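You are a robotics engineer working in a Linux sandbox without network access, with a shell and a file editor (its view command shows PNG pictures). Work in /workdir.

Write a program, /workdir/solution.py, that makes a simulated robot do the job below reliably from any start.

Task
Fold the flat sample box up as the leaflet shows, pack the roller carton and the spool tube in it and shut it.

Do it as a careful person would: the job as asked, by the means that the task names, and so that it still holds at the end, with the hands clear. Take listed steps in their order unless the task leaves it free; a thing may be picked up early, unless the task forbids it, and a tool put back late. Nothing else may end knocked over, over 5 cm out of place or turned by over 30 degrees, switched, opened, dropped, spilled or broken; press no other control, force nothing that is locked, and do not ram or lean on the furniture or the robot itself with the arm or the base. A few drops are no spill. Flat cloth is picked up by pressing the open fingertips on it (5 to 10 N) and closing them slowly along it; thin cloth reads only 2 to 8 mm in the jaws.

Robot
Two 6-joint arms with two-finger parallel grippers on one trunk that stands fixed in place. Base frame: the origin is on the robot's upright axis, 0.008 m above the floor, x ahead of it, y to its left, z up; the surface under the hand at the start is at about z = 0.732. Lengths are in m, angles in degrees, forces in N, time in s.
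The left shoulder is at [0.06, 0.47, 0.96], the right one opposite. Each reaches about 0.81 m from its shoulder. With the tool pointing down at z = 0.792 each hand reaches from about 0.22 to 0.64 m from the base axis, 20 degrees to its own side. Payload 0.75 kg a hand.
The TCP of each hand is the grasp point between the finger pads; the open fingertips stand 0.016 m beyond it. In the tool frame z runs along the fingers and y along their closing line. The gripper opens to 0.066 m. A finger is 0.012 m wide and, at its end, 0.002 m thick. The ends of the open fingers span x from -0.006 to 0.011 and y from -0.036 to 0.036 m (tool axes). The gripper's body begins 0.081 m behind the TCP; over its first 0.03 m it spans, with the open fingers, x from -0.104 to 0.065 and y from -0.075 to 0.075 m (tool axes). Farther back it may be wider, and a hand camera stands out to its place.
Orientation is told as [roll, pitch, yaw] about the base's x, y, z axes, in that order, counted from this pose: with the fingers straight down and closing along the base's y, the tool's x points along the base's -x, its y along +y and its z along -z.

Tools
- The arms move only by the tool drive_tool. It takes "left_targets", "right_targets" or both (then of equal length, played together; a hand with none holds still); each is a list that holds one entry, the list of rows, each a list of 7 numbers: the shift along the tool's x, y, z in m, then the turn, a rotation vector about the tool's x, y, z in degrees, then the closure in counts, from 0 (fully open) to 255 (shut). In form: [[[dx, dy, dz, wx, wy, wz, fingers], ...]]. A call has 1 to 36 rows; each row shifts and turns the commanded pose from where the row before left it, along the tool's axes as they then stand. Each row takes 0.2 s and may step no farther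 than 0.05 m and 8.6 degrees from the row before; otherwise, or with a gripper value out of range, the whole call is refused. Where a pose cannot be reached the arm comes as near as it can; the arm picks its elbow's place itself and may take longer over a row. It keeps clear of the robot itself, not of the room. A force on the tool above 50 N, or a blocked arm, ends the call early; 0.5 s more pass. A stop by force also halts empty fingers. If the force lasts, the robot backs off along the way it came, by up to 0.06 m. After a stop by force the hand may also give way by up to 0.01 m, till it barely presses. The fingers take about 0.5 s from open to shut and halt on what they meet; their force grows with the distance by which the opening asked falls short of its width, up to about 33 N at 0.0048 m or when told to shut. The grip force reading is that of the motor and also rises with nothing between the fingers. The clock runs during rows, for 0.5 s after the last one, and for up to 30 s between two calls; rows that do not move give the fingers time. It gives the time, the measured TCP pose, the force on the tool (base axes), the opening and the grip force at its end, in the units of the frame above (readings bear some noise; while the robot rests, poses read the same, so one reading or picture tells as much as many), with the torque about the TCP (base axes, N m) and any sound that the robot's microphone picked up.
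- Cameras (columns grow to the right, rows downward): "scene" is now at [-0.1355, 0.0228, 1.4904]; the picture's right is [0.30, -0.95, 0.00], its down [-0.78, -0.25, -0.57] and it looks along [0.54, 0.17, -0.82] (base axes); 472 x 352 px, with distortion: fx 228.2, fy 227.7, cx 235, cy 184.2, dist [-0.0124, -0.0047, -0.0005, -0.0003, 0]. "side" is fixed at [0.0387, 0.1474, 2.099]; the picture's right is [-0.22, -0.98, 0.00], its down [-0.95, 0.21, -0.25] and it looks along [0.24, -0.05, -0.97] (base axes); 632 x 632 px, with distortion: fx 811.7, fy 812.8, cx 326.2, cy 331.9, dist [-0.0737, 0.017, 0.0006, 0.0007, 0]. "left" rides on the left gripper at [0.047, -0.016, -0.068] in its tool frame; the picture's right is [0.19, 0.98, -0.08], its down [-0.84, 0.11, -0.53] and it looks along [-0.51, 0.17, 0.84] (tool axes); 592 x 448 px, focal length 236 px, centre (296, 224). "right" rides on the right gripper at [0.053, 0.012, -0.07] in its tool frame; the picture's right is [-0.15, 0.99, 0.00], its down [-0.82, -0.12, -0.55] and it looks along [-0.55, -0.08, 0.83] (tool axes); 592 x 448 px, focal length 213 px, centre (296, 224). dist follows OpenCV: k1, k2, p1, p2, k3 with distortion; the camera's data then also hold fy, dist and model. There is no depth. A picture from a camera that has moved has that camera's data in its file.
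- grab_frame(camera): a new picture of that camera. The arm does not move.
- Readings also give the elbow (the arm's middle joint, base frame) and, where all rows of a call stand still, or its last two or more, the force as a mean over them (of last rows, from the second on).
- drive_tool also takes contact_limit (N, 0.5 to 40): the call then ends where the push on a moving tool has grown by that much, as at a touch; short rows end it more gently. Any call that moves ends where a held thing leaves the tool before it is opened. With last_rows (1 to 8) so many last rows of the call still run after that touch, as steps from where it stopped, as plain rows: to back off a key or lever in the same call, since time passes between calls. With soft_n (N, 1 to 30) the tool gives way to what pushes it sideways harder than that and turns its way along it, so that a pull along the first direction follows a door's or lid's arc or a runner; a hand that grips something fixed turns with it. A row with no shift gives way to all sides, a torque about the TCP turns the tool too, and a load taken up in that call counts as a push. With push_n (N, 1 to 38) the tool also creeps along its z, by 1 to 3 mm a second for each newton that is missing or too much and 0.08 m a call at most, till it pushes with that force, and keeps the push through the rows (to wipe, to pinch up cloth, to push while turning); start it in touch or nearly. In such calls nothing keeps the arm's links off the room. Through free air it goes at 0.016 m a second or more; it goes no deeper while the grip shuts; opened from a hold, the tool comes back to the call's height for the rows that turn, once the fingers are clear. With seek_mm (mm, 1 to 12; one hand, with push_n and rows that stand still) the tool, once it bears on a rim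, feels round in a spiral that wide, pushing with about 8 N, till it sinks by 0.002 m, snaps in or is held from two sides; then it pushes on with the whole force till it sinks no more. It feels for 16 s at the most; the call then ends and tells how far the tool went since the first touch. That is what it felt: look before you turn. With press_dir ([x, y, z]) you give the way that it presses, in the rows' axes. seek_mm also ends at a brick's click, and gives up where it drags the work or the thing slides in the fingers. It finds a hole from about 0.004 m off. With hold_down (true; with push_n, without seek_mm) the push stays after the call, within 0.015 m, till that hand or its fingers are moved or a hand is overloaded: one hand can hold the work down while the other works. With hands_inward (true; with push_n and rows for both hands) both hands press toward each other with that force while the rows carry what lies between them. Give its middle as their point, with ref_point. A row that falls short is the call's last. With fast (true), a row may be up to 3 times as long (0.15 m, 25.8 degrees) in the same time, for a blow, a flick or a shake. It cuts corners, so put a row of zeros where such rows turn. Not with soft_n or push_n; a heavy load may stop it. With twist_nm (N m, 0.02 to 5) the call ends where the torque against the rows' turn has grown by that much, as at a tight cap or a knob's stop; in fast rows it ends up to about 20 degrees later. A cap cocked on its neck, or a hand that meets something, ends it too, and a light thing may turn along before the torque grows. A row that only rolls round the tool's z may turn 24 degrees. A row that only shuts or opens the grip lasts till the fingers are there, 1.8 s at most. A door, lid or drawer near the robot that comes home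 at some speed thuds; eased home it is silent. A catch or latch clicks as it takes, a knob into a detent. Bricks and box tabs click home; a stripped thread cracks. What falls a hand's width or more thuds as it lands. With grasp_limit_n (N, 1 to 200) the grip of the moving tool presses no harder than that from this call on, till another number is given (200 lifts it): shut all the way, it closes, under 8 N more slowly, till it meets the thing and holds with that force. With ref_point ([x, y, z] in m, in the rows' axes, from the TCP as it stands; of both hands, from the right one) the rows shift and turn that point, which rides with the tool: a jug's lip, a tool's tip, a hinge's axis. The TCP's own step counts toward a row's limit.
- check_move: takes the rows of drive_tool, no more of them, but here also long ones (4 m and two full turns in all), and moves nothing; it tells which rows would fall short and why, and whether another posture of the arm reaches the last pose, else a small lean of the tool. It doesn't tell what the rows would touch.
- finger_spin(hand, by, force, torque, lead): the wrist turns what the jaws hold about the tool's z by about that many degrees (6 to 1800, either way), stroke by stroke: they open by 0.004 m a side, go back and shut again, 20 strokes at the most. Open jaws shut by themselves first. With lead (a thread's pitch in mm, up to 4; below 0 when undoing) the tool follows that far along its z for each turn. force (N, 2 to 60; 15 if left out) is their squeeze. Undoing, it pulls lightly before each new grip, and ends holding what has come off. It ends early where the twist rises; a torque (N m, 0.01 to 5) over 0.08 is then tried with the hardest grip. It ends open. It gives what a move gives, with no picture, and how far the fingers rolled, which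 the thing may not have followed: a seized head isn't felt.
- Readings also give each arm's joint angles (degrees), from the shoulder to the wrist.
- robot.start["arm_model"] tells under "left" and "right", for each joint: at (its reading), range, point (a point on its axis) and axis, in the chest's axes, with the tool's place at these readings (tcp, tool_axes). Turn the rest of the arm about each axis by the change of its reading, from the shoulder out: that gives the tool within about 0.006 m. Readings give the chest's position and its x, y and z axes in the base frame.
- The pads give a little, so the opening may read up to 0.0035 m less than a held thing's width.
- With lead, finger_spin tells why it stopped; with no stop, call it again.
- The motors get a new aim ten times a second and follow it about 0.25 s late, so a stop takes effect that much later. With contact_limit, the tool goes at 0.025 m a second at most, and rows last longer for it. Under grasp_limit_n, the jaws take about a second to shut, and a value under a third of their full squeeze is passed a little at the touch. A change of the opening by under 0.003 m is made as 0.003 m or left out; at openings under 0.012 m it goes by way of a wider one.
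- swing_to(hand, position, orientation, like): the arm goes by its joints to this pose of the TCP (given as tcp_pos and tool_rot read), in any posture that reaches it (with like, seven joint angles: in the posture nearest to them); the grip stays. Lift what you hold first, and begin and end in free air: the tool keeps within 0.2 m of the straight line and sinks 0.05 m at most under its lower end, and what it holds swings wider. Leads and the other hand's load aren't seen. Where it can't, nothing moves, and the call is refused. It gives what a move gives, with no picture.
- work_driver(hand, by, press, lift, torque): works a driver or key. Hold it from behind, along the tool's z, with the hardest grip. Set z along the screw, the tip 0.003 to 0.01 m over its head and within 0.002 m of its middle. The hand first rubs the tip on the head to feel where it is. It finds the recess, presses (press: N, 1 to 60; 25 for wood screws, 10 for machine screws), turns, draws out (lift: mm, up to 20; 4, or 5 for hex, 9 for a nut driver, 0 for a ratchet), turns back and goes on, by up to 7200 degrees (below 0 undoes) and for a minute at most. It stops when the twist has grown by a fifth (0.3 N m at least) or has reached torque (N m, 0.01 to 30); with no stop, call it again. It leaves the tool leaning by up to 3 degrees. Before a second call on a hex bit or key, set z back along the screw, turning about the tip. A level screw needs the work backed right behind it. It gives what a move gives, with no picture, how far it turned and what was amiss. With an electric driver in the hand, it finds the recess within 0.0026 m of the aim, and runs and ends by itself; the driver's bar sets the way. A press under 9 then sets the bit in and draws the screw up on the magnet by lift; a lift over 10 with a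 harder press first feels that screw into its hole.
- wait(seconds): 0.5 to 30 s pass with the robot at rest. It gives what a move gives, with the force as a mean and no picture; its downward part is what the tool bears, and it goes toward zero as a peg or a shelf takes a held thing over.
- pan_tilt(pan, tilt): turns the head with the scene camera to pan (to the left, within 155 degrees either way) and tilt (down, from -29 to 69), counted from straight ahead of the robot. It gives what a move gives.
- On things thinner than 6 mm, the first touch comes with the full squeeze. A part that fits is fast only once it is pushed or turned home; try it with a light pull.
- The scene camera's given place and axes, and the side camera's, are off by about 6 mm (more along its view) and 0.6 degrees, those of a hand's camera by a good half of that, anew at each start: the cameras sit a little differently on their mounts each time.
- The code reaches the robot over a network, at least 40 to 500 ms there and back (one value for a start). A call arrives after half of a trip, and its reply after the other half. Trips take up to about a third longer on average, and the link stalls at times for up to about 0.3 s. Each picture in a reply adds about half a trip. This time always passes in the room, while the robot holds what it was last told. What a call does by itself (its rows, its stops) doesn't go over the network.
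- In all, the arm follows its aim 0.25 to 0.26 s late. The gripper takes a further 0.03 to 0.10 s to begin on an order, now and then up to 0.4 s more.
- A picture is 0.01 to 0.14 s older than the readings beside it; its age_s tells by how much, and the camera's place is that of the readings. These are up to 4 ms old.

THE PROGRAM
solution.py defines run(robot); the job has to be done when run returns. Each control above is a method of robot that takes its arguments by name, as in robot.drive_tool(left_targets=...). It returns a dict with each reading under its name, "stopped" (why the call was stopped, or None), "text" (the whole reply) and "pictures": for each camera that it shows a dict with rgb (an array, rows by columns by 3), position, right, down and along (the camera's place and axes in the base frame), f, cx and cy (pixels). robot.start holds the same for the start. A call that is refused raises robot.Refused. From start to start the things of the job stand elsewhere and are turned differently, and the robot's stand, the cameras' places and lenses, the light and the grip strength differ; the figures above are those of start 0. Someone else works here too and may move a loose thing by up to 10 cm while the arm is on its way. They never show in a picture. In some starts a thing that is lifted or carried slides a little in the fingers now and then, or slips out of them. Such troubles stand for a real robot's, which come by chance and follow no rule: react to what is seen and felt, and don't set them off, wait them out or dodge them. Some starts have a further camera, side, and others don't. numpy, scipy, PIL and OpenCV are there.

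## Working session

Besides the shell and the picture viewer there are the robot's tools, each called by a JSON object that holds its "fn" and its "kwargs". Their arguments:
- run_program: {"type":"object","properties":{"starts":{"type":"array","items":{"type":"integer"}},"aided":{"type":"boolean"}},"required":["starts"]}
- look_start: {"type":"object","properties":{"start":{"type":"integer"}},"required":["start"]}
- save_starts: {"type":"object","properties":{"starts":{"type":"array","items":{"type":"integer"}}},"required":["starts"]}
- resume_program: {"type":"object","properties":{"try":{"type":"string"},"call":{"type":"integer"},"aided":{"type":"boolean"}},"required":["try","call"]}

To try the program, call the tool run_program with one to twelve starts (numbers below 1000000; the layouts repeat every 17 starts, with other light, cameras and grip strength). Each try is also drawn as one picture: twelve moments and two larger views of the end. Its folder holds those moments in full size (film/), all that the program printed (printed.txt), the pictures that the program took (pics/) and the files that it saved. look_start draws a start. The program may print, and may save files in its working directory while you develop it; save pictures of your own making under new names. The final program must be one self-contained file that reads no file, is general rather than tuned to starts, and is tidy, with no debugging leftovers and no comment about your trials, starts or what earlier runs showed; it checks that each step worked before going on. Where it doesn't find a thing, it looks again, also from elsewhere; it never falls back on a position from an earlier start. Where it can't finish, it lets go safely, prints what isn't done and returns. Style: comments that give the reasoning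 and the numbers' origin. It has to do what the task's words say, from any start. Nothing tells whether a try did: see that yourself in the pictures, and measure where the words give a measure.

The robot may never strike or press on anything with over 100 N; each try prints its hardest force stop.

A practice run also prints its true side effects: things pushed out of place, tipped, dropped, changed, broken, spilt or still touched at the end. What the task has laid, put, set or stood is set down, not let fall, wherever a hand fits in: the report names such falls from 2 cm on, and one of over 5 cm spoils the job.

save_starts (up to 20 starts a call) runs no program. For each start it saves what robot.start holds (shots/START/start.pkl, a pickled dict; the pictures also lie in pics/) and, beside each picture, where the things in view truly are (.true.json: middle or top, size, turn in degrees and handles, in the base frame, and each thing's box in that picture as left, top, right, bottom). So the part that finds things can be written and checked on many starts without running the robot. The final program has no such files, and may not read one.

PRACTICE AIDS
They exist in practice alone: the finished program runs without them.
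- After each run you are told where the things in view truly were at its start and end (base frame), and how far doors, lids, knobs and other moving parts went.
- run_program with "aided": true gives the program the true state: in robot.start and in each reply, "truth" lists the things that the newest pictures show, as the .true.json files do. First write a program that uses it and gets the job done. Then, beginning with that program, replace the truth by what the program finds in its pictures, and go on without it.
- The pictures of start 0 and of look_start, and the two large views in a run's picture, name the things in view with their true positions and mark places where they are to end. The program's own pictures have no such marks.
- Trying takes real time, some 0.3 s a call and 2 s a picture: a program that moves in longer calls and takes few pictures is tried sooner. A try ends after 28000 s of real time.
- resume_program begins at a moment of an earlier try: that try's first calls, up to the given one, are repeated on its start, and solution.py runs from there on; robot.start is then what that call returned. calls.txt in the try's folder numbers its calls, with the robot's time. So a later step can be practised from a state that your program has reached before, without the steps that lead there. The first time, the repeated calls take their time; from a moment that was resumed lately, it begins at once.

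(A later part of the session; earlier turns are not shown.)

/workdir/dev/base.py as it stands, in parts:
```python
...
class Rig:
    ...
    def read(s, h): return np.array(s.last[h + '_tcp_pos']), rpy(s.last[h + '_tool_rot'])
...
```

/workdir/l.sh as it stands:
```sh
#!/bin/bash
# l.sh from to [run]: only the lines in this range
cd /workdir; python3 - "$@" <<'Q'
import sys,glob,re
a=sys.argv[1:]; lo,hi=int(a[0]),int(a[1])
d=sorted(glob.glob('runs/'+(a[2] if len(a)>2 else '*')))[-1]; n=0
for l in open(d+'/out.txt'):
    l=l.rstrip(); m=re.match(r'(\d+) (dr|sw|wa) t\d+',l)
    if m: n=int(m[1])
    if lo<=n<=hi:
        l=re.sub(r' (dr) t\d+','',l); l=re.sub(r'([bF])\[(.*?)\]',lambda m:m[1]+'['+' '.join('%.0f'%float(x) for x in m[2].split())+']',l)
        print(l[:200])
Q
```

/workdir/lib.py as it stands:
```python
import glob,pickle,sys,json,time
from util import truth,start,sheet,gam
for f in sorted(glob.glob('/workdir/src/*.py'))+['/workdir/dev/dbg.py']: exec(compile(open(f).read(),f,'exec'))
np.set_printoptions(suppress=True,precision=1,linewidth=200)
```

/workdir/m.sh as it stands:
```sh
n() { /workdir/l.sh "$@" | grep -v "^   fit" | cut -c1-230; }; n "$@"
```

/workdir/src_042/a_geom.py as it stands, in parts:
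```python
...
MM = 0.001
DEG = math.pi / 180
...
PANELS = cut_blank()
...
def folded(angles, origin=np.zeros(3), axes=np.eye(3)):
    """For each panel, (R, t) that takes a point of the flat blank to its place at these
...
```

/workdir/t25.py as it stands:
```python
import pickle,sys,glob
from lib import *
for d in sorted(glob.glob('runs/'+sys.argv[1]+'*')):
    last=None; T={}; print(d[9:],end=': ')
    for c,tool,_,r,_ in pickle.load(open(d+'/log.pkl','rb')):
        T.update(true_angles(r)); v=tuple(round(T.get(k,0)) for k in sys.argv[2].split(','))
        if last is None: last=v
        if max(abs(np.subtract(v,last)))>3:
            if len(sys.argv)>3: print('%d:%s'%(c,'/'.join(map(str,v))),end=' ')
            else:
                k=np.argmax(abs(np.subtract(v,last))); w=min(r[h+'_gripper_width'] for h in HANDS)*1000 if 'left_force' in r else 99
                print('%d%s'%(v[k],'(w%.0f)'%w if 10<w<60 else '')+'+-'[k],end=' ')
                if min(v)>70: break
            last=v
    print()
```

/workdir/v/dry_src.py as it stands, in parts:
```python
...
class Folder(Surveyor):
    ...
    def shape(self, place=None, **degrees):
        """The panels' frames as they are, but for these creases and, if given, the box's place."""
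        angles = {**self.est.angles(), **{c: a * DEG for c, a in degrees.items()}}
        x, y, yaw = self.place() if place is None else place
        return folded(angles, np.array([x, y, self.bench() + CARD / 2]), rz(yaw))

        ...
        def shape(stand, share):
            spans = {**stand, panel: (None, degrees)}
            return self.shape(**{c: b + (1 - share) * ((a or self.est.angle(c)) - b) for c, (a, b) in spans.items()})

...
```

```bash
cd /workdir && cat > t28.py <<'E'
import sys,glob,re
for d in sorted(glob.glob('runs/0[3-9]*')):
    try: L=[l.rstrip() for l in open(d+'/out.txt')]
    except: continue
    if len(sys.argv)>1 and d[5:8]<sys.argv[1]: continue
    for i,l in enumerate(L):
        if 'plan carry' in l:
            ws=[];err=''
            for m in L[i+1:i+22]:
                if 'plan carry' in m or 'MISHAP' in m or '   fit' in m: break
                if 'item' in m: ws=[]; err=m[m.find('['):]
                w=re.search(r' w([\d.]+)( LEFT.*)?',m)
                if w: ws.append(w[1]+(w[2] or '')[:7])
                if len(ws)==6: break
            if len(ws)>2: print(d[5:],l[17:l.find('|')][:5],l[l.find('('):l.find(')')+1],ws[1:5],err)
E
python3 t28.py
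```

```text
032_start15 spool (-1, 0, 0, 0) ['23.8', '23.8', '23.8', '23.8'] [0.3 6.6] 0
032_start15 spool (-1, 0, 12, 0) ['26.5', '26.1', '26.1', '26.1'] [0.5 3.2] 0
032_start15 rolle (-1, 0, 0, 0) ['45.6', '45.6', '45.6', '45.6'] [-1.2 3.1] -1
033_start14 rolle (-1, 0, 0, 0) ['45.8', '45.8', '45.8', '45.8'] [-2.7 1.7] -0
033_start14 spool (-1, 15, 0, 0) ['23.8', '23.8', '23.8', '23.8'] [-0.0 3.6] -0
033_start2 spool (-1, 0, -22, 0) ['27.4', '25.7', '25.7', '25.8'] [1.1 -9.2] 0
033_start2 rolle (-1, 0, 0, 0) ['45.7', '45.7', '45.7', '45.7'] [1.2 -9.6] 0
033_start2 rolle (-1, 0, 0, 0) ['45.7', '45.7', '45.7', '45.7'] [-0.4 -5.5] 0
033_start2 rolle (-1, 0, 0, 0) ['45.7', '45.7', '45.7', '45.7'] [-0.5 -5.6] -1
033_start5 spool (-1, 0, 0, 0) ['23.9', '23.9', '23.9', '23.9'] [-1.5 -1.8] -0
035_start2 spool (-1, 0, -22, 0) ['27.1', '26.2', '26.2', '26.2'] [-0.7 -7.6] 1
035_start2 rolle (-1, 0, 0, 0) ['45.7', '45.7', '45.7', '45.7'] [0.1 -8.8] -0
035_start3 spool (-1, -15, 0, 0) ['23.8', '23.8', '23.8', '23.8'] [0.6 0.7] 1
035_start3 rolle (1, 0, 0, 0) ['45.8', '45.8', '45.8', '45.8'] [0.8 2.3] -1
035_start5 spool (-1, 0, 0, 0) ['23.9', '23.9', '23.9', '23.9'] [-5.8 -5.6] -1
035_start7 spool (-1, 0, 0, 0) ['23.7', '23.7', '23.7', '23.9'] [-10.3 4.8] -0
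035_start7 rolle (-1, 15, -12, 0) ['47.7', '47.5', '47.5', '47.5'] [4.2 -2.8] -1
035_start9 spool (-1, 0, 12, 0) ['26.0', '23.8', '23.8', '26.0'] [3.8 2.9] -1
035_start9 rolle (-1, 15, 0, 0) ['45.5', '45.5', '45.5', '45.5'] [3.3 -0.3] 1
042_start2 spool (-1, 0, -22, 0) ['27.1', '25.4', '25.4', '25.4'] [-1.5 -8.5] -1
042_start2 rolle (-1, 0, 0, 0) ['45.8', '45.7', '45.7', '45.7'] [0.2 -8.8] 1
042_start3 spool (-1, 0, 0, 0) ['23.8', '23.8', '23.8', '23.8'] [0.9 1.3] -0
042_start3 rolle (1, 0, 0, 0) ['45.8', '45.8', '45.8', '45.8'] [0.6 2.4] 0
042_start5 spool (-1, 0, 0, 0) ['23.9', '23.9', '23.9', '23.9'] [-2.1 -2.3] -0
042_start7 spool (-1, 0, 0, 0) ['23.7', '23.7', '23.7', '23.7'] [0.5 -3.4] -1
042_start9 spool (-1, 0, 12, 0) ['25.7', '23.8', '23.8', '25.7'] [3.9 2.6] 1
042_start9 rolle (1, -15, 0, 0) ['45.5', '45.5', '45.5', '45.5'] [3.6 -0.1] 0
043_start0 spool (1, 0, 0, 0) ['23.9', '23.9', '23.9', '23.9'] [2.5 -1.4] -1
043_start0 rolle (-1, 0, 0, 0) ['45.5', '45.5', '45.5', '45.5'] [1.7 0.5] 0
043_start2 spool (-1, 0, -22, 0) ['27.4', '26.0', '25.2', '25.3'] [-1.4 -7.5] 0
043_start2 rolle (-1, 0, 0, 0) ['45.7', '45.7', '45.7', '45.7'] [-0.3 -9.5] -0
043_start3 spool (-1, -15, 0, 0) ['23.8', '23.8', '23.8', '23.8'] [-16.6 11.0] 1
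043_start3 rolle (1, 0, 0, 0) ['45.8', '45.8', '45.8', '45.8'] [-0.2 3.0] 1
043_start3 rolle (-1, 0, 0, 0) ['45.8', '45.8', '45.8', '45.8'] [-1.5 0.1] -1
043_start3 spool (1, -15, 0, 0) ['23.8', '23.8', '23.8', '23.8'] [-1.1 -0.0] 0
043_start5 spool (-1, 0, 0, 0) ['23.9', '23.9', '23.9', '23.9'] [-3.1 -3.1] -1
043_start7 spool (-1, 0, 0, 0) ['23.7', '23.7', '23.7', '23.7'] [12.6 -11.3] -0
043_start9 spool (-1, 0, 12, 0) ['26.0', '23.8', '23.8', '25.0'] [3.6 2.6] 0
043_start9 rolle (-1, 15, 0, 0) ['45.5', '45.5', '45.5', '45.5'] [3.6 -0.3] 1
043_start9 rolle (-1, 0, 0, 0) ['45.7', '45.7', '45.7', '45.7'] [1.9 -0.7] -1
043_start9 spool (-1, 15, 0, 0) ['23.8', '23.8', '23.8', '23.8'] [1.9 0.6] -1
044_start0 spool (1, 0, 0, 0) ['23.8', '23.8', '23.8', '23.8'] [2.5 -1.6] -0
044_start0 rolle (-1, 0, 0, 0) ['45.6', '45.6', '45.6', '45.6'] [1.5 0.6] 0
044_start2 spool (-1, 0, -22, 0) ['29.0', '1.3 LEFT 4'] [-0.9 -8.1] 1
044_start2 spool (-1, 0, -22, 0) ['27.4', '26.0', '26.0', '26.2'] [-0.5 -7.5] 0
044_start2 rolle (-1, 0, 0, 0) ['45.7', '45.7', '45.7', '45.7'] [0.7 -8.6] 1
044_start2 rolle (-1, 0, 0, 0) ['45.7', '45.7', '45.7', '45.7'] [-1.0 -6.1] 0
044_start2 spool (-1, 15, -12, 0) ['25.1', '24.8', '24.7', '24.7'] [-1.6 -6.3] 0
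044_start3 spool (-1, 0, 0, 0) ['23.8', '23.8', '23.8', '23.8'] [0.0 2.2] -1
044_start3 rolle (1, 0, 0, 0) ['45.8', '45.8', '45.8', '45.8'] [-1.0 3.6] 0
044_start3 rolle (1, 0, 0, 0) ['45.8', '45.8', '45.8'] [-3.7 4.0] 0
044_start5 spool (-1, 0, 0, 0) ['23.9', '23.9', '23.9', '23.9'] [0.6 0.2] -0
044_start5 rolle (1, -37, 0, -22) ['45.6', '45.6', '45.6', '45.6'] [0.8 -1.6] -1
044_start5 spool (-1, 15, 0, 0) ['23.9', '23.7', '23.7', '23.7'] [5.1 -10.5] -1
044_start5 spool (1, 15, 12, 0) ['26.5', '4.2 LEFT 4'] [1.2 -0.7] 1
044_start7 spool (-1, 0, 0, 0) ['23.7', '23.7', '23.7', '23.7'] [6.8 -7.4] -1
044_start7 rolle (-1, 15, -12, 0) ['47.5', '47.3', '47.3', '47.3'] [4.7 -4.1] -2
044_start7 spool (1, 0, -12, 0) ['26.0', '25.4', '25.4', '25.4'] [2.7 -2.6] 0
044_start9 spool (-1, 0, 12, 0) ['26.2', '23.8', '23.8', '25.7'] [3.4 2.2] 1
044_start9 rolle (-1, 15, 0, 0) ['45.7', '45.5', '45.5', '45.5'] [3.1 -0.4] -0
044_start9 rolle (-1, 0, 0, 0) ['45.5', '45.5', '45.5', '45.5'] [-1.3 -0.4] 0
044_start9 spool (-1, 15, 0, 0) ['23.8', '23.8', '23.8', '23.8'] [-1.0 -0.2] 0
```

```bash
cd /workdir; for r in 043_start3 043_start7 044_start5 044_start7; do grep "item.*spool" runs/$r/out.txt | tr '\n' ';' | sed 's/  item//g; s/spool //g; s/True //g'; echo; done; cat show.py | head -20; python3 show.py 044_start5 384-386 396-396
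```

```text
 16 scene 0.70 0.80 [-4.8 1.6] -4; 20 left 0.83 1.00 [1.2 0.9] 1; 22 left 0.81 0.73 [-16.6 11.0] 1; 30 scene 0.73 1.08 [-0.6 -0.9] 3; 368 left 0.74 0.79 [12.2 -0.5] 1; 370 left 0.74 1.00 [-1.1 -0.0] 0; 380 left 0.59 0.99 [0.8 -3.8] 1;
 16 scene 0.91 1.06 [-1.2 -9.2] 1; 20 left 0.72 0.99 [4.9 -6.2] -0; 22 left 0.62 0.98 [12.6 -11.3] -0; 30 scene 0.88 1.02 [-1.3 -8.7] 0;
 16 scene 0.90 1.07 [-4.3 -0.1] 7; 20 left 0.76 0.88 [-1.9 -2.6] -1; 22 left 0.66 0.65 [0.6 0.2] -0; 30 scene 0.90 1.06 [-3.2 1.2] 6; 384 left 0.78 0.97 [0.4 -1.5] -0; 386 left 0.60 0.82 [5.1 -10.5] -1; 396 left 0.56 0.82 [-0.5 1.7] 0; 399 right 0.66 0.96 [0.4 0.5] 0; 401 right 0.71 1.00 [1.2 -0.7] 1;
 16 scene 0.91 1.06 [-1.2 -9.2] 1; 20 left 0.75 0.94 [1.3 -3.0] -0; 22 left 0.65 0.94 [6.8 -7.4] -1; 30 scene 0.80 1.10 [1.2 -7.4] 0; 401 left 0.75 0.98 [3.5 -2.7] 0; 403 left 0.70 0.84 [2.7 -2.6] 0; 413 left 0.58 0.99 [-0.1 -2.4] -1;
import sys,glob,cv2
from util import sheet
d=sorted(glob.glob('/workdir/runs/'+(sys.argv[1] if len(sys.argv)>1 and sys.argv[1]!='-' else '')+'*'))[-1]
fs=sorted(glob.glob(d+'/o*.jpg'))
if len(sys.argv)>2:
    sel=[]
    for a in sys.argv[2:]:
        lo,hi=(list(map(int,a.split('-')))*2)[:2]; sel+=[f for f in fs if lo<=int(f.split('/o')[-1].split('_')[0])<=hi]
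    fs=sel
n=len(fs); print(d,n); sheet([cv2.imread(f) for f in fs],'/workdir/v/a.png',*((n,592) if n<3 else (2,592) if n==4 else (3,480) if n<=9 else (4,400)))
/workdir/runs/044_start5 3
```

View /workdir/v/a.png

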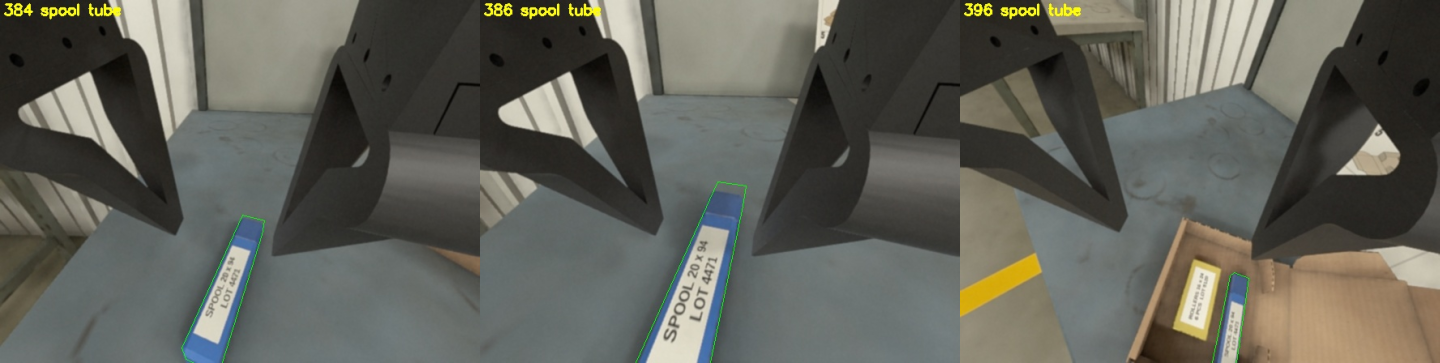

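```bash
cd /workdir && python3 t25.py 044 back,lid,flap x | cut -c1-700; grep -h "plan bend the [wf][il]" runs/044_start[23579]/out.txt | cut -c1-150 | awk 'NR%2==0'; ./m.sh 436 457 044_start2
```

```text
start0: 306:4/0/0 307:0/0/0 313:4/0/0 315:0/0/0 321:4/0/0 323:0/0/0 329:4/0/0 331:0/0/0 
start2: 354:11/10/-5 355:14/17/-9 356:81/22/-13 358:42/20/-2 385:43/15/-1 396:40/13/95 398:33/18/59 399:33/18/55 445:33/51/52 447:82/52/52 451:90/66/52 452:90/73/52 
start3: 305:10/9/-5 306:13/18/-10 307:80/24/-14 309:42/20/-3 356:38/23/-2 357:38/12/97 359:25/27/58 
start5: 304:11/10/-6 305:15/15/-9 306:80/25/-15 308:41/22/-3 326:46/16/-3 327:40/16/-3 343:37/20/-3 347:12/13/96 349:20/30/56 350:19/23/56 
start7: 318:10/8/-4 319:15/15/-10 320:88/14/-13 322:48/13/-2 324:44/13/-2 340:48/12/-2 341:44/12/-2 364:44/7/-2 375:42/10/97 377:40/10/62 378:40/10/56 425:40/40/55 427:90/42/55 431:90/57/55 432:90/62/55 442:90/77/106 443:89/79/96 444:90/90/91 
start9: 305:11/9/-5 306:14/16/-9 307:80/22/-13 309:42/20/-3 325:36/23/-3 351:41/17/-3 363:38/12/97 365:33/15/61 366:33/15/56 412:33/45/56 414:89/45/56 417:89/58/56 418:89/63/56 429:90/78/106 430:90/80/96 431:90/90/90 
  plan bend the wing+ right 1 (106, -228, 115) {} |  0s
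  plan bend the wing- right -1 (-106, -228, 55) {} |  0s
  plan bend the flap right 1 (0.0, -280, 90) {'back': (None, 34), 'lid': (None, -4)} |  0s
  plan bend the wing+ right 1 (106, -228, 115) {} |  0s
  plan bend the wing- right -1 (-106, -228, 55) {} | wrist=14 0s
  plan bend the flap right 1 (0.0, -280, 90) {'back': (None, 34), 'lid': (None, -4)} |  0s
  plan bend the wing+ right 1 (106, -205, 115) {} | leaflet=5 0s
  plan bend the wing- right -1 (-106, -228, 55) {} |  0s
  plan bend the flap right 1 (0.0, -280, 90) {'back': (None, 24), 'lid': (None, -4)} |  0s
  plan bend the wing+ right 1 (106, -228, 115) {} | reach=8 wrist=12 0s
  plan bend the wing- right -1 (-106, -228, 55) {} | wrist=12 0s
  plan bend the flap right 1 (0.0, -280, 90) {'back': (None, 39), 'lid': (None, -4)} |  0s
  plan bend the wing+ right 1 (106, -205, 115) {} | reach=7 wrist=15 0s
  plan bend the wing- right -1 (-106, -228, 55) {} |  0s
  plan bend the flap right 1 (0.0, -280, 90) {'back': (None, 34), 'lid': (None, -4)} |  0s
436 L b[-86 21 69] e[0.8 -1.6 0.1] F[1 -0 1] w24.8
438 L b[-87 22 36] e[-0.1 -0.9 1.1] F[-2 1 2] w24.8
439 L b[-87 21 37] e[-0.7 -1.3 1.1] F[-2 2 2] w2.0
440 L b[-95 23 37] e[0.9 0.4 1.2] F[-3 4 4] w2.2 box [360 6 736] -16 t0
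441 L b[-86 23 37] e[0.9 0.6 1.1] F[-4 3 16] w2.2
  plan raise the lid right 1 45 |  0s
442 R b[81 -199 110] e[0.0 -1.2 -1.6] F[-2 -1 2] w65.8
445 R b[76 -4 115] e[1.6 -3.3 3.8] F[-5 -13 8] w64.1  be+=89 be-=89 flap=52 lid=51
446 L b[-88 71 84] e[-0.1 -1.8 -1.0] F[4 -2 -3] w24.1
  plan reach the near wing left -1 5 |  0s
447 L b[-106 42 185] e[1.0 -0.2 0.2] F[-2 3 -1] w64.6  back=82 wing+=55 wing-=55
448 L b[-86 -7 157] e[0.1 -1.2 2.0] F[-2 3 -1] w64.6
451 L b[-47 18 95] e[8.2 5.8 2.0] F[1 -1 3] w57.7 R b[40 19 95] e[-13.1 5.7 4.5] F[-2 -3 4] w55.8 box [386 35 736] -17 t0 back=90 lid=66 wing+=19 wing-=19
452 L b[-66 18 82] e[0.8 2.4 -2.6] F[-3 5 0] w63.5 R b[58 21 85] e[-7.7 4.1 2.4] F[3 5 0] w62.4 box [400 32 736] -17 t0 lid=73 wing+=9 wing-=9
453 L b[-88 16 129] e[0.5 -0.6 -1.2] F[2 -4 -2] w63.5
  plan tuck the flap in left 1 -15 | other hand=15 0s
454 L b[3 38 132] e[-0.2 -1.7 0.9] F[1 -1 1] w63.5
MISHAP 456 the box is not where it was @ shut>tuck_flap>look
EXC ^^^^^^^^^
SystemError: mishap
```

```bash
cd /workdir && ./m.sh 403 461 044_start9
```

```text
403 L b[-88 20 72] e[-1.5 2.1 -1.4] F[3 -2 -2] w24.8
405 L b[-87 19 40] e[0.5 1.0 -0.3] F[-1 2 1] w24.8
406 L b[-87 18 38] e[-0.5 0.8 -2.1] F[-1 1 1] w2.0
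407 L b[-102 33 38] e[1.8 2.6 -2.1] F[-3 4 2] w2.0 box [360 2 743] -17 t0
408 L b[-85 21 38] e[1.5 3.0 -2.2] F[-2 1 14] w2.0
  plan raise the lid right 1 45 |  0s
409 R b[81 -203 107] e[0.1 -0.7 -1.2] F[-2 -1 2] w66.0
412 R b[75 -2 111] e[1.1 -0.8 -0.4] F[-2 -4 1] w63.0  be+=90 be-=90 lid=45
413 L b[-91 68 88] e[-1.5 0.6 -2.0] F[3 -0 -3] w24.0
  plan reach the near wing left -1 5 |  0s
414 L b[-87 -6 154] e[-0.8 0.3 -1.4] F[-2 3 -0] w64.5  back=89
417 L b[-54 17 90] e[1.3 4.9 -3.2] F[-3 0 2] w59.0 R b[57 13 90] e[3.5 -0.4 -0.8] F[2 -2 1] w56.5 box [360 5 743] -19 t0 lid=58 wing+=94 wing-=107
418 L b[-68 19 81] e[-0.2 3.4 -3.4] F[-2 2 -0] w64.3 R b[64 17 79] e[-2.0 0.4 -2.9] F[3 5 -0] w63.8  lid=63 wing+=86 wing-=87
419 L b[-88 18 127] e[0.6 1.8 -3.1] F[1 -3 -2] w64.3
  plan tuck the flap in left 1 -15 | other hand=15 0s
420 L b[2 42 130] e[-1.6 2.3 -1.1] F[0 -0 1] w64.3
423 L b[1 42 94] e[-2.0 0.0 -1.6] F[-0 -0 4] w64.0
424 R b[90 -15 114] e[0.4 -0.2 -0.7] F[4 4 -2] w63.5  lid=66
  plan back the box right 1 50 |  0s
425 R b[-1 -106 49] e[-1.4 -1.9 -1.8] F[-1 -2 2] w57.5
428 R b[1 -84 30] e[0.9 -3.0 -1.0] F[-0 -2 2] w57.5
429 L b[-1 38 61] e[-4.0 -1.2 -2.2] F[0 2 2] w50.8 R b[-0 -80 34] e[-0.1 1.5 2.3] F[-1 -5 3] w57.5  flap=106 lid=78
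430 L b[-1 42 71] e[-3.9 -2.3 -1.9] F[-3 2 1] w57.5 R b[0 -81 32] e[0.1 0.4 0.5] F[0 -1 1] w57.5  flap=96
431 L b[-2 54 53] e[-5.0 -1.0 0.6] F[1 -2 8] w32.8 R b[-1 -78 34] e[-1.4 3.5 2.3] F[-1 -3 1] w57.5  flap=90 lid=90
432 R b[1 -119 62] e[0.8 -0.1 -1.5] F[1 3 -2] w57.5
433 L b[-12 60 94] e[-2.6 4.6 -6.3] F[2 -2 -3] w32.8
434 R b[-54 -340 238] e[1.1 -1.0 -0.1] F[0 -0 -2] w63.5
435 L b[-12 92 206] e[0.8 1.1 -2.3] F[1 -0 -2] w65.5
MISHAP 437 the lid stays at 83 degrees @ shut>require
438 L b[-15 104 274] e[-1.5 -0.3 -2.6] F[-0 0 -2] w65.5
439 sw t1120 L b[-16 104 289] e[-2.2 -0.4 12.7] F[-4 1 -2] w65.5
440 sw t1122 L b[-219 404 236] e[-205.3 299.8 -59.8] F[3 0 1] w65.5
441 L b[-11 36 207] e[-1.1 1.6 -0.2] F[-4 2 -1] w65.5
  plan tuck the flap in left 1 0 |  0s
444 L b[3 49 78] e[-0.2 -1.3 0.8] F[0 -0 1] w65.5
446 L b[2 51 38] e[-1.7 1.0 -2.4] F[-0 2 4] w65.5
447 R b[-54 -345 288] e[0.8 -0.1 -0.2] F[-0 -0 -2] w63.5
  plan back the box right 1 50 |  0s
448 R b[2 -104 50] e[2.3 0.3 -0.0] F[1 0 1] w57.5
451 R b[2 -85 29] e[1.5 -3.9 -2.0] F[-1 -2 3] w57.5
452 L b[5 49 54] e[2.0 9.8 -8.2] F[5 5 -3] w50.0 R b[1 -82 30] e[1.1 -1.1 -1.3] F[-1 -9 1] w57.5 box [366 11 756] -19 t10
453 L b[1 46 67] e[-2.6 0.8 -3.5] F[-4 4 1] w55.5 R b[0 -82 31] e[0.4 -0.5 -0.6] F[-1 -1 1] w57.5 box [365 9 743] -19 t0
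454 L b[0 56 49] e[-2.9 0.5 -0.7] F[2 -2 8] w32.8 R b[-1 -80 32] e[-0.6 1.4 0.7] F[-1 -5 1] w57.5
455 R b[2 -120 63] e[1.9 -0.8 -0.9] F[2 3 -2] w57.5
456 L b[2 54 99] e[-1.3 -0.7 -0.6] F[1 0 -2] w32.5
457 R b[-52 -346 240] e[2.7 -2.2 1.7] F[0 0 -2] w63.5
458 L b[-13 92 205] e[0.0 1.1 -2.5] F[4 -2 -0] w65.5
461 wa t1178
CHECKPOINT 13 044_start9 461 t1178
```

```bash
cd /workdir && ./l.sh 442 450 044_start2 | grep "^   fit" | cut -c1-200; grep -n '"wing\|"flap\|"lid\|"back' src/a_geom.py; python3 show.py 044_start2 443-456
```

```text
   fit left 0.73 [-2.1 -5.6 -0.3] -0.7 inner=90(101) top=90(78)
   fit right 0.63 [-1.0 -5.4 -0.5] -0.3 be+=78(83) inner=91(101) top=89(78)
   fit left 0.92 [-2.2 -4.3 -0.4] -0.1 be+=78(89) inner=91(101) top=89(78) wing+=60(55)
   fit right 0.90 [-1.7 -4.9 -0.4] -0.2 be+=78(89) be-=85(89) inner=91(101) top=89(78)
163:        "back": ("bottom", (0, -74.1), (0, -1),
165:        "lid": ("back", (0, -122.4), (0, -1), both([(76.5, -260.3), (81.7, -260.3), (81.7, -253.3),
167:        "flap": ("lid", (0, -260.3), (0, -1), both([(65, -300), (76.5, -260.3)])),
176:        panels["back ear" + tag] = ("side" + tag, (s * 111.5, -71), (0, -1), side(
178:        panels["wing" + tag] = ("lid", (s * 81.7, -191.3), (s, 0), side(
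/workdir/runs/044_start2 6
```

View /workdir/v/a.png

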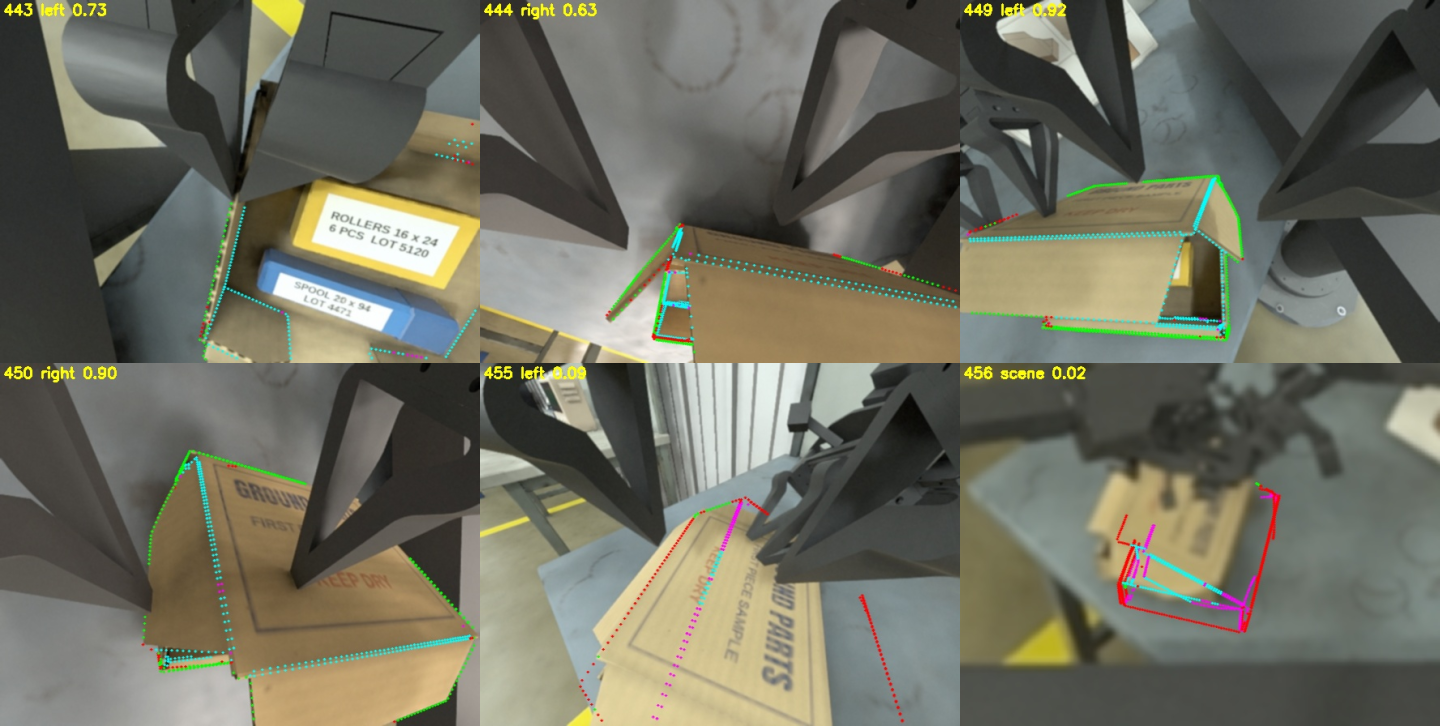

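```bash
cd /workdir && sed -n 145,200p src/a_geom.py; cat > t29.py <<'E'
import glob
exec(''.join(open(f).read() for f in sorted(glob.glob('/workdir/src/*.py'))))
P=PANELS['wing+'][3]; E=np.vstack([np.linspace(a,b,60) for a,b in zip(P,np.roll(P,-1,0))])
if E.shape[1]==2: E=np.c_[E,0*E[:,0]]
for b in (90,85,80,70,60,45):
    out=[]
    for l in range(20,90,5):
        R,t=folded({'back':b*DEG,'lid':l*DEG,'wing+':85*DEG})['wing+']; p=(E@R.T+t)/MM
        m=p[:,1]>-72
        out.append('%d:%.0f'%(l,(p[m,2].min()-48.2) if m.any() else 99))
    print(b,*out)
E
python3 t29.py
```

```text
CARD = 0.003


def both(half):
    return half + [(-x, y) for x, y in half[::-1]]


def cut_blank():
    """The panels: parent, a point of the crease, the way out from it, and the outline, in mm
    from the middle of the bottom. Measured on stacked pictures of the flat blank. The rolled
    front wall lies toward +y, the lid toward -y; "+" and "-" name the two sides along x."""
    panels = {
        "bottom": (None, (0, 0), (0, 0), both([(86.5, -74.1), (86.5, 74.1)])),
        "front": ("bottom", (0, 74.1), (0, 1),
                  both([(86.5, 74.1), (88, 80), (88, 122.4), (84, 122.4)])),
        "top": ("front", (0, 122.4), (0, 1), both([(84, 122.4), (83.6, 129)])),
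        "inner": ("top", (0, 129), (0, 1), both([(83.6, 129), (80.7, 175.3), (65, 175.3),
                                                 (63, 178.3), (32, 178.3), (30, 175.3)])),
        "back": ("bottom", (0, -74.1), (0, -1),
                 both([(81.7, -122.4), (86.5, -122.4), (86.5, -74.1)])),
        "lid": ("back", (0, -122.4), (0, -1), both([(76.5, -260.3), (81.7, -260.3), (81.7, -253.3),
                                                    (81.7, -129.5), (81.7, -122.4)])),
        "flap": ("lid", (0, -260.3), (0, -1), both([(65, -300), (76.5, -260.3)])),
    }
    for s, tag in ((1, "+"), (-1, "-")):
        def side(outline):
            return [(s * x, y) for x, y in outline][::s]
        panels["side" + tag] = ("bottom", (s * 86.5, 0), (s, 0), side(
            [(86.5, -71), (133, -71), (134.7, -71), (134.7, 71), (133, 71), (86.5, 71)]))
        panels["front ear" + tag] = ("side" + tag, (s * 111.5, 71), (0, 1), side(
            [(90, 71), (133, 71), (133, 111), (123, 131), (90, 131)]))
        panels["back ear" + tag] = ("side" + tag, (s * 111.5, -71), (0, -1), side(
            [(90, -126.3), (123, -126.3), (133, -107), (133, -71), (90, -71)]))
        panels["wing" + tag] = ("lid", (s * 81.7, -191.3), (s, 0), side(
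            [(81.7, -253.3), (122, -239), (122, -173.5), (114, -159), (106, -147), (98, -138),
             (90, -131.5), (81.7, -129.5)]))
    return {name: (parent, np.array([*at, 0]) * MM, np.array([*out, 0.0]), np.array(outline) * MM)
            for name, (parent, at, out, outline) in panels.items()}


PANELS = cut_blank()
NAMES = list(PANELS)
CREASES = NAMES[1:]
SLOTS = [np.array([(x, 65.3), (x, 70), (x + 37, 70), (x + 37, 65.3)]) * MM for x in (-66, 29)]


def hangs_on(panel, crease):
    while panel is not None and panel != crease:
        panel = PANELS[panel][0]
    return panel is not None


HANGS = np.array([[hangs_on(p, c) for c in CREASES] for p in NAMES])


def folded(angles, origin=np.zeros(3), axes=np.eye(3)):
90 20:6 25:5 30:4 35:3 40:2 45:-0 50:-3 55:-6 60:-9 65:-15 70:-20 75:-25 80:-31 85:-35
85 20:7 25:6 30:5 35:4 40:3 45:1 50:-1 55:-3 60:-6 65:-10 70:-15 75:-20 80:-26 85:-31
80 20:7 25:6 30:5 35:4 40:3 45:2 50:1 55:-1 60:-3 65:-6 70:-10 75:-15 80:-21 85:-26
70 20:16 25:12 30:10 35:8 40:6 45:4 50:2 55:0 60:-1 65:-3 70:-6 75:-9 80:-12 85:-18
60 20:38 25:28 30:21 35:16 40:12 45:9 50:6 55:3 60:1 65:-2 70:-4 75:-7 80:-9 85:-12
45 20:99 25:99 30:99 35:99 40:99 45:30 50:21 55:15 60:9 65:5 70:0 75:-3 80:-7 85:-10
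```

```bash
cd /workdir
cat > t30.py <<'E'
import sys,pickle,glob
S={'left side': 'side+', 'right side': 'side-', 'left front ear': 'fe+', 'right front ear': 'fe-', 'left back ear': 'be+', 'right back ear': 'be-', 'front wall': 'front', 'wall top': 'top', 'inner wall': 'inner', 'back wall': 'back', 'lid': 'lid', 'lid flap': 'flap', 'left lid wing': 'wing+', 'right lid wing': 'wing-'}
log=pickle.load(open(glob.glob('runs/'+sys.argv[1])[0]+'/log.pkl','rb')); names=sys.argv[4].split(',')
for e in log:
    if int(sys.argv[2])<=e[0]<=int(sys.argv[3]):
        a={S[t['name'][16:]]:t['now'] for t in e[3].get('truth',[]) if 'now' in t}
        print('%d%s:'%(e[0],e[1][0])+'/'.join('%.1f'%a[n] if n in a else '-' for n in names),end=' ')
print()
E
python3 t30.py 044_start9 428 461 back,lid,flap,top; python3 t30.py 044_start7 441 474 back,lid,flap,top; ./l.sh 435 435 044_start9 | cut -c1-150|head -8;  python3 show.py 044_start9 436-437 459-459
```

```text
428d:90.5/65.6/56.1/79.7 429d:90.4/77.7/105.6/79.7 430d:90.3/80.0/96.5/79.7 431d:90.4/89.5/90.5/79.9 432d:90.3/89.6/90.4/80.0 433d:90.2/89.7/90.3/80.0 434d:90.2/89.7/90.3/80.0 435d:90.2/89.7/90.3/80.0 436g:90.2/89.7/90.3/80.0 437g:90.2/89.7/90.3/80.0 438d:90.2/89.7/90.3/80.0 439s:90.2/89.7/90.3/80.0 440s:90.2/89.7/-/80.0 441d:90.2/89.7/90.3/80.0 442g:90.2/89.7/90.3/80.0 443g:90.2/89.7/90.3/80.0 444d:90.2/89.7/90.3/80.0 445g:90.2/89.7/90.3/80.0 446d:90.2/90.2/89.8/80.0 447d:90.0/90.4/89.6/80.0 448d:89.9/90.7/89.3/80.0 449g:89.9/90.7/89.3/80.0 450g:89.9/90.7/89.2/80.0 451d:89.9/90.8/89.2/80.0 452d:90.5/91.7/88.6/80.0 453d:90.2/91.9/88.4/79.9 454d:90.3/91.8/88.4/80.0 455d:90.1/92.0/88.2/80.0 456d:90.0/92.1/88.1/80.0 457d:90.0/92.1/88.1/80.0 458d:90.0/92.1/88.1/80.0 459g:90.0/92.1/88.1/80.0 460g:90.0/92.1/88.1/80.0 461w:90.0/92.1/88.1/80.0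 
441d:90.4/61.8/54.8/83.3 442d:90.4/76.9/105.8/83.3 443d:89.2/78.9/95.7/83.3 444d:90.2/89.5/90.6/83.3 445d:90.1/89.6/90.5/83.3 446d:90.0/89.7/90.4/83.3 447d:90.0/89.7/90.4/83.3 448d:90.0/89.7/90.4/83.3 449g:90.0/89.7/90.4/83.3 450g:90.0/89.7/90.4/83.3 451d:90.0/89.7/90.4/83.3 452s:90.0/89.7/90.4/83.3 453s:90.0/89.7/-/83.3 454d:90.0/89.7/90.4/83.3 455g:90.0/89.7/90.4/83.3 456g:90.0/89.7/90.4/83.3 457d:90.0/89.7/90.4/83.3 458g:90.0/89.7/90.4/83.3 459d:89.8/89.9/90.1/83.3 460d:89.6/90.1/89.9/83.3 461d:89.5/90.2/89.8/83.3 462g:89.5/90.2/89.8/83.3 463g:89.5/90.2/89.8/83.3 464d:89.4/90.2/89.7/83.3 465d:90.5/90.1/90.2/83.3 466d:89.7/90.7/89.4/83.3 467d:89.9/90.7/89.4/83.4 468d:89.8/90.7/89.4/83.4 469d:89.8/90.7/89.4/83.4 470d:89.8/90.7/89.4/83.4 471d:89.8/90.7/89.4/83.4 472g:89.8/90.7/89.4/83.4 473g:89.8/90.7/89.4/83.4 474w:89.8/90.7/89.4/83.4 
435 L b[-12 92 206] e[0.8 1.1 -2.3] F[1 -0 -2] w65.5
   fit left 0.55 [-2.9 -2.1 -1.1] -0.5 be+=85(90) be-=84(90) flap=86(90) inner=89(99) top=89(80)
   fit scene 0.58 [-1.5 -1.3 -1.2] -0.5 be+=85(90) be-=84(90) flap=86(90) inner=89(99) top=89(80)
   fit left 0.75 [-2.9 -1.3 -1.1] -0.3 be+=85(90) be-=84(90) flap=80(90) inner=89(99) lid=82(90) top=90(80)
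   fit scene 0.62 [-2.6 -1.1 -1.1] -0.3 be+=84(90) be-=84(90) flap=80(90) inner=90(99) lid=83(90) top=90(80)
   fit left 0.54 [-3.8 -1.1 -1.1] -0.2 back=84(90) be+=85(90) be-=84(90) flap=80(90) inner=90(99) top=89(80)
   fit scene 0.80 [-3.2 -0.9 -1.2] -0.3 back=84(90) be-=85(90) flap=80(90) inner=90(99) top=90(80)
   fit left 0.70 [-3.9 -1.4 -1.1] -0.4 back=108(90) be+=86(90) be-=84(90) flap=80(90) inner=90(99) lid=82(90) top=89(80)
/workdir/runs/044_start9 3
```

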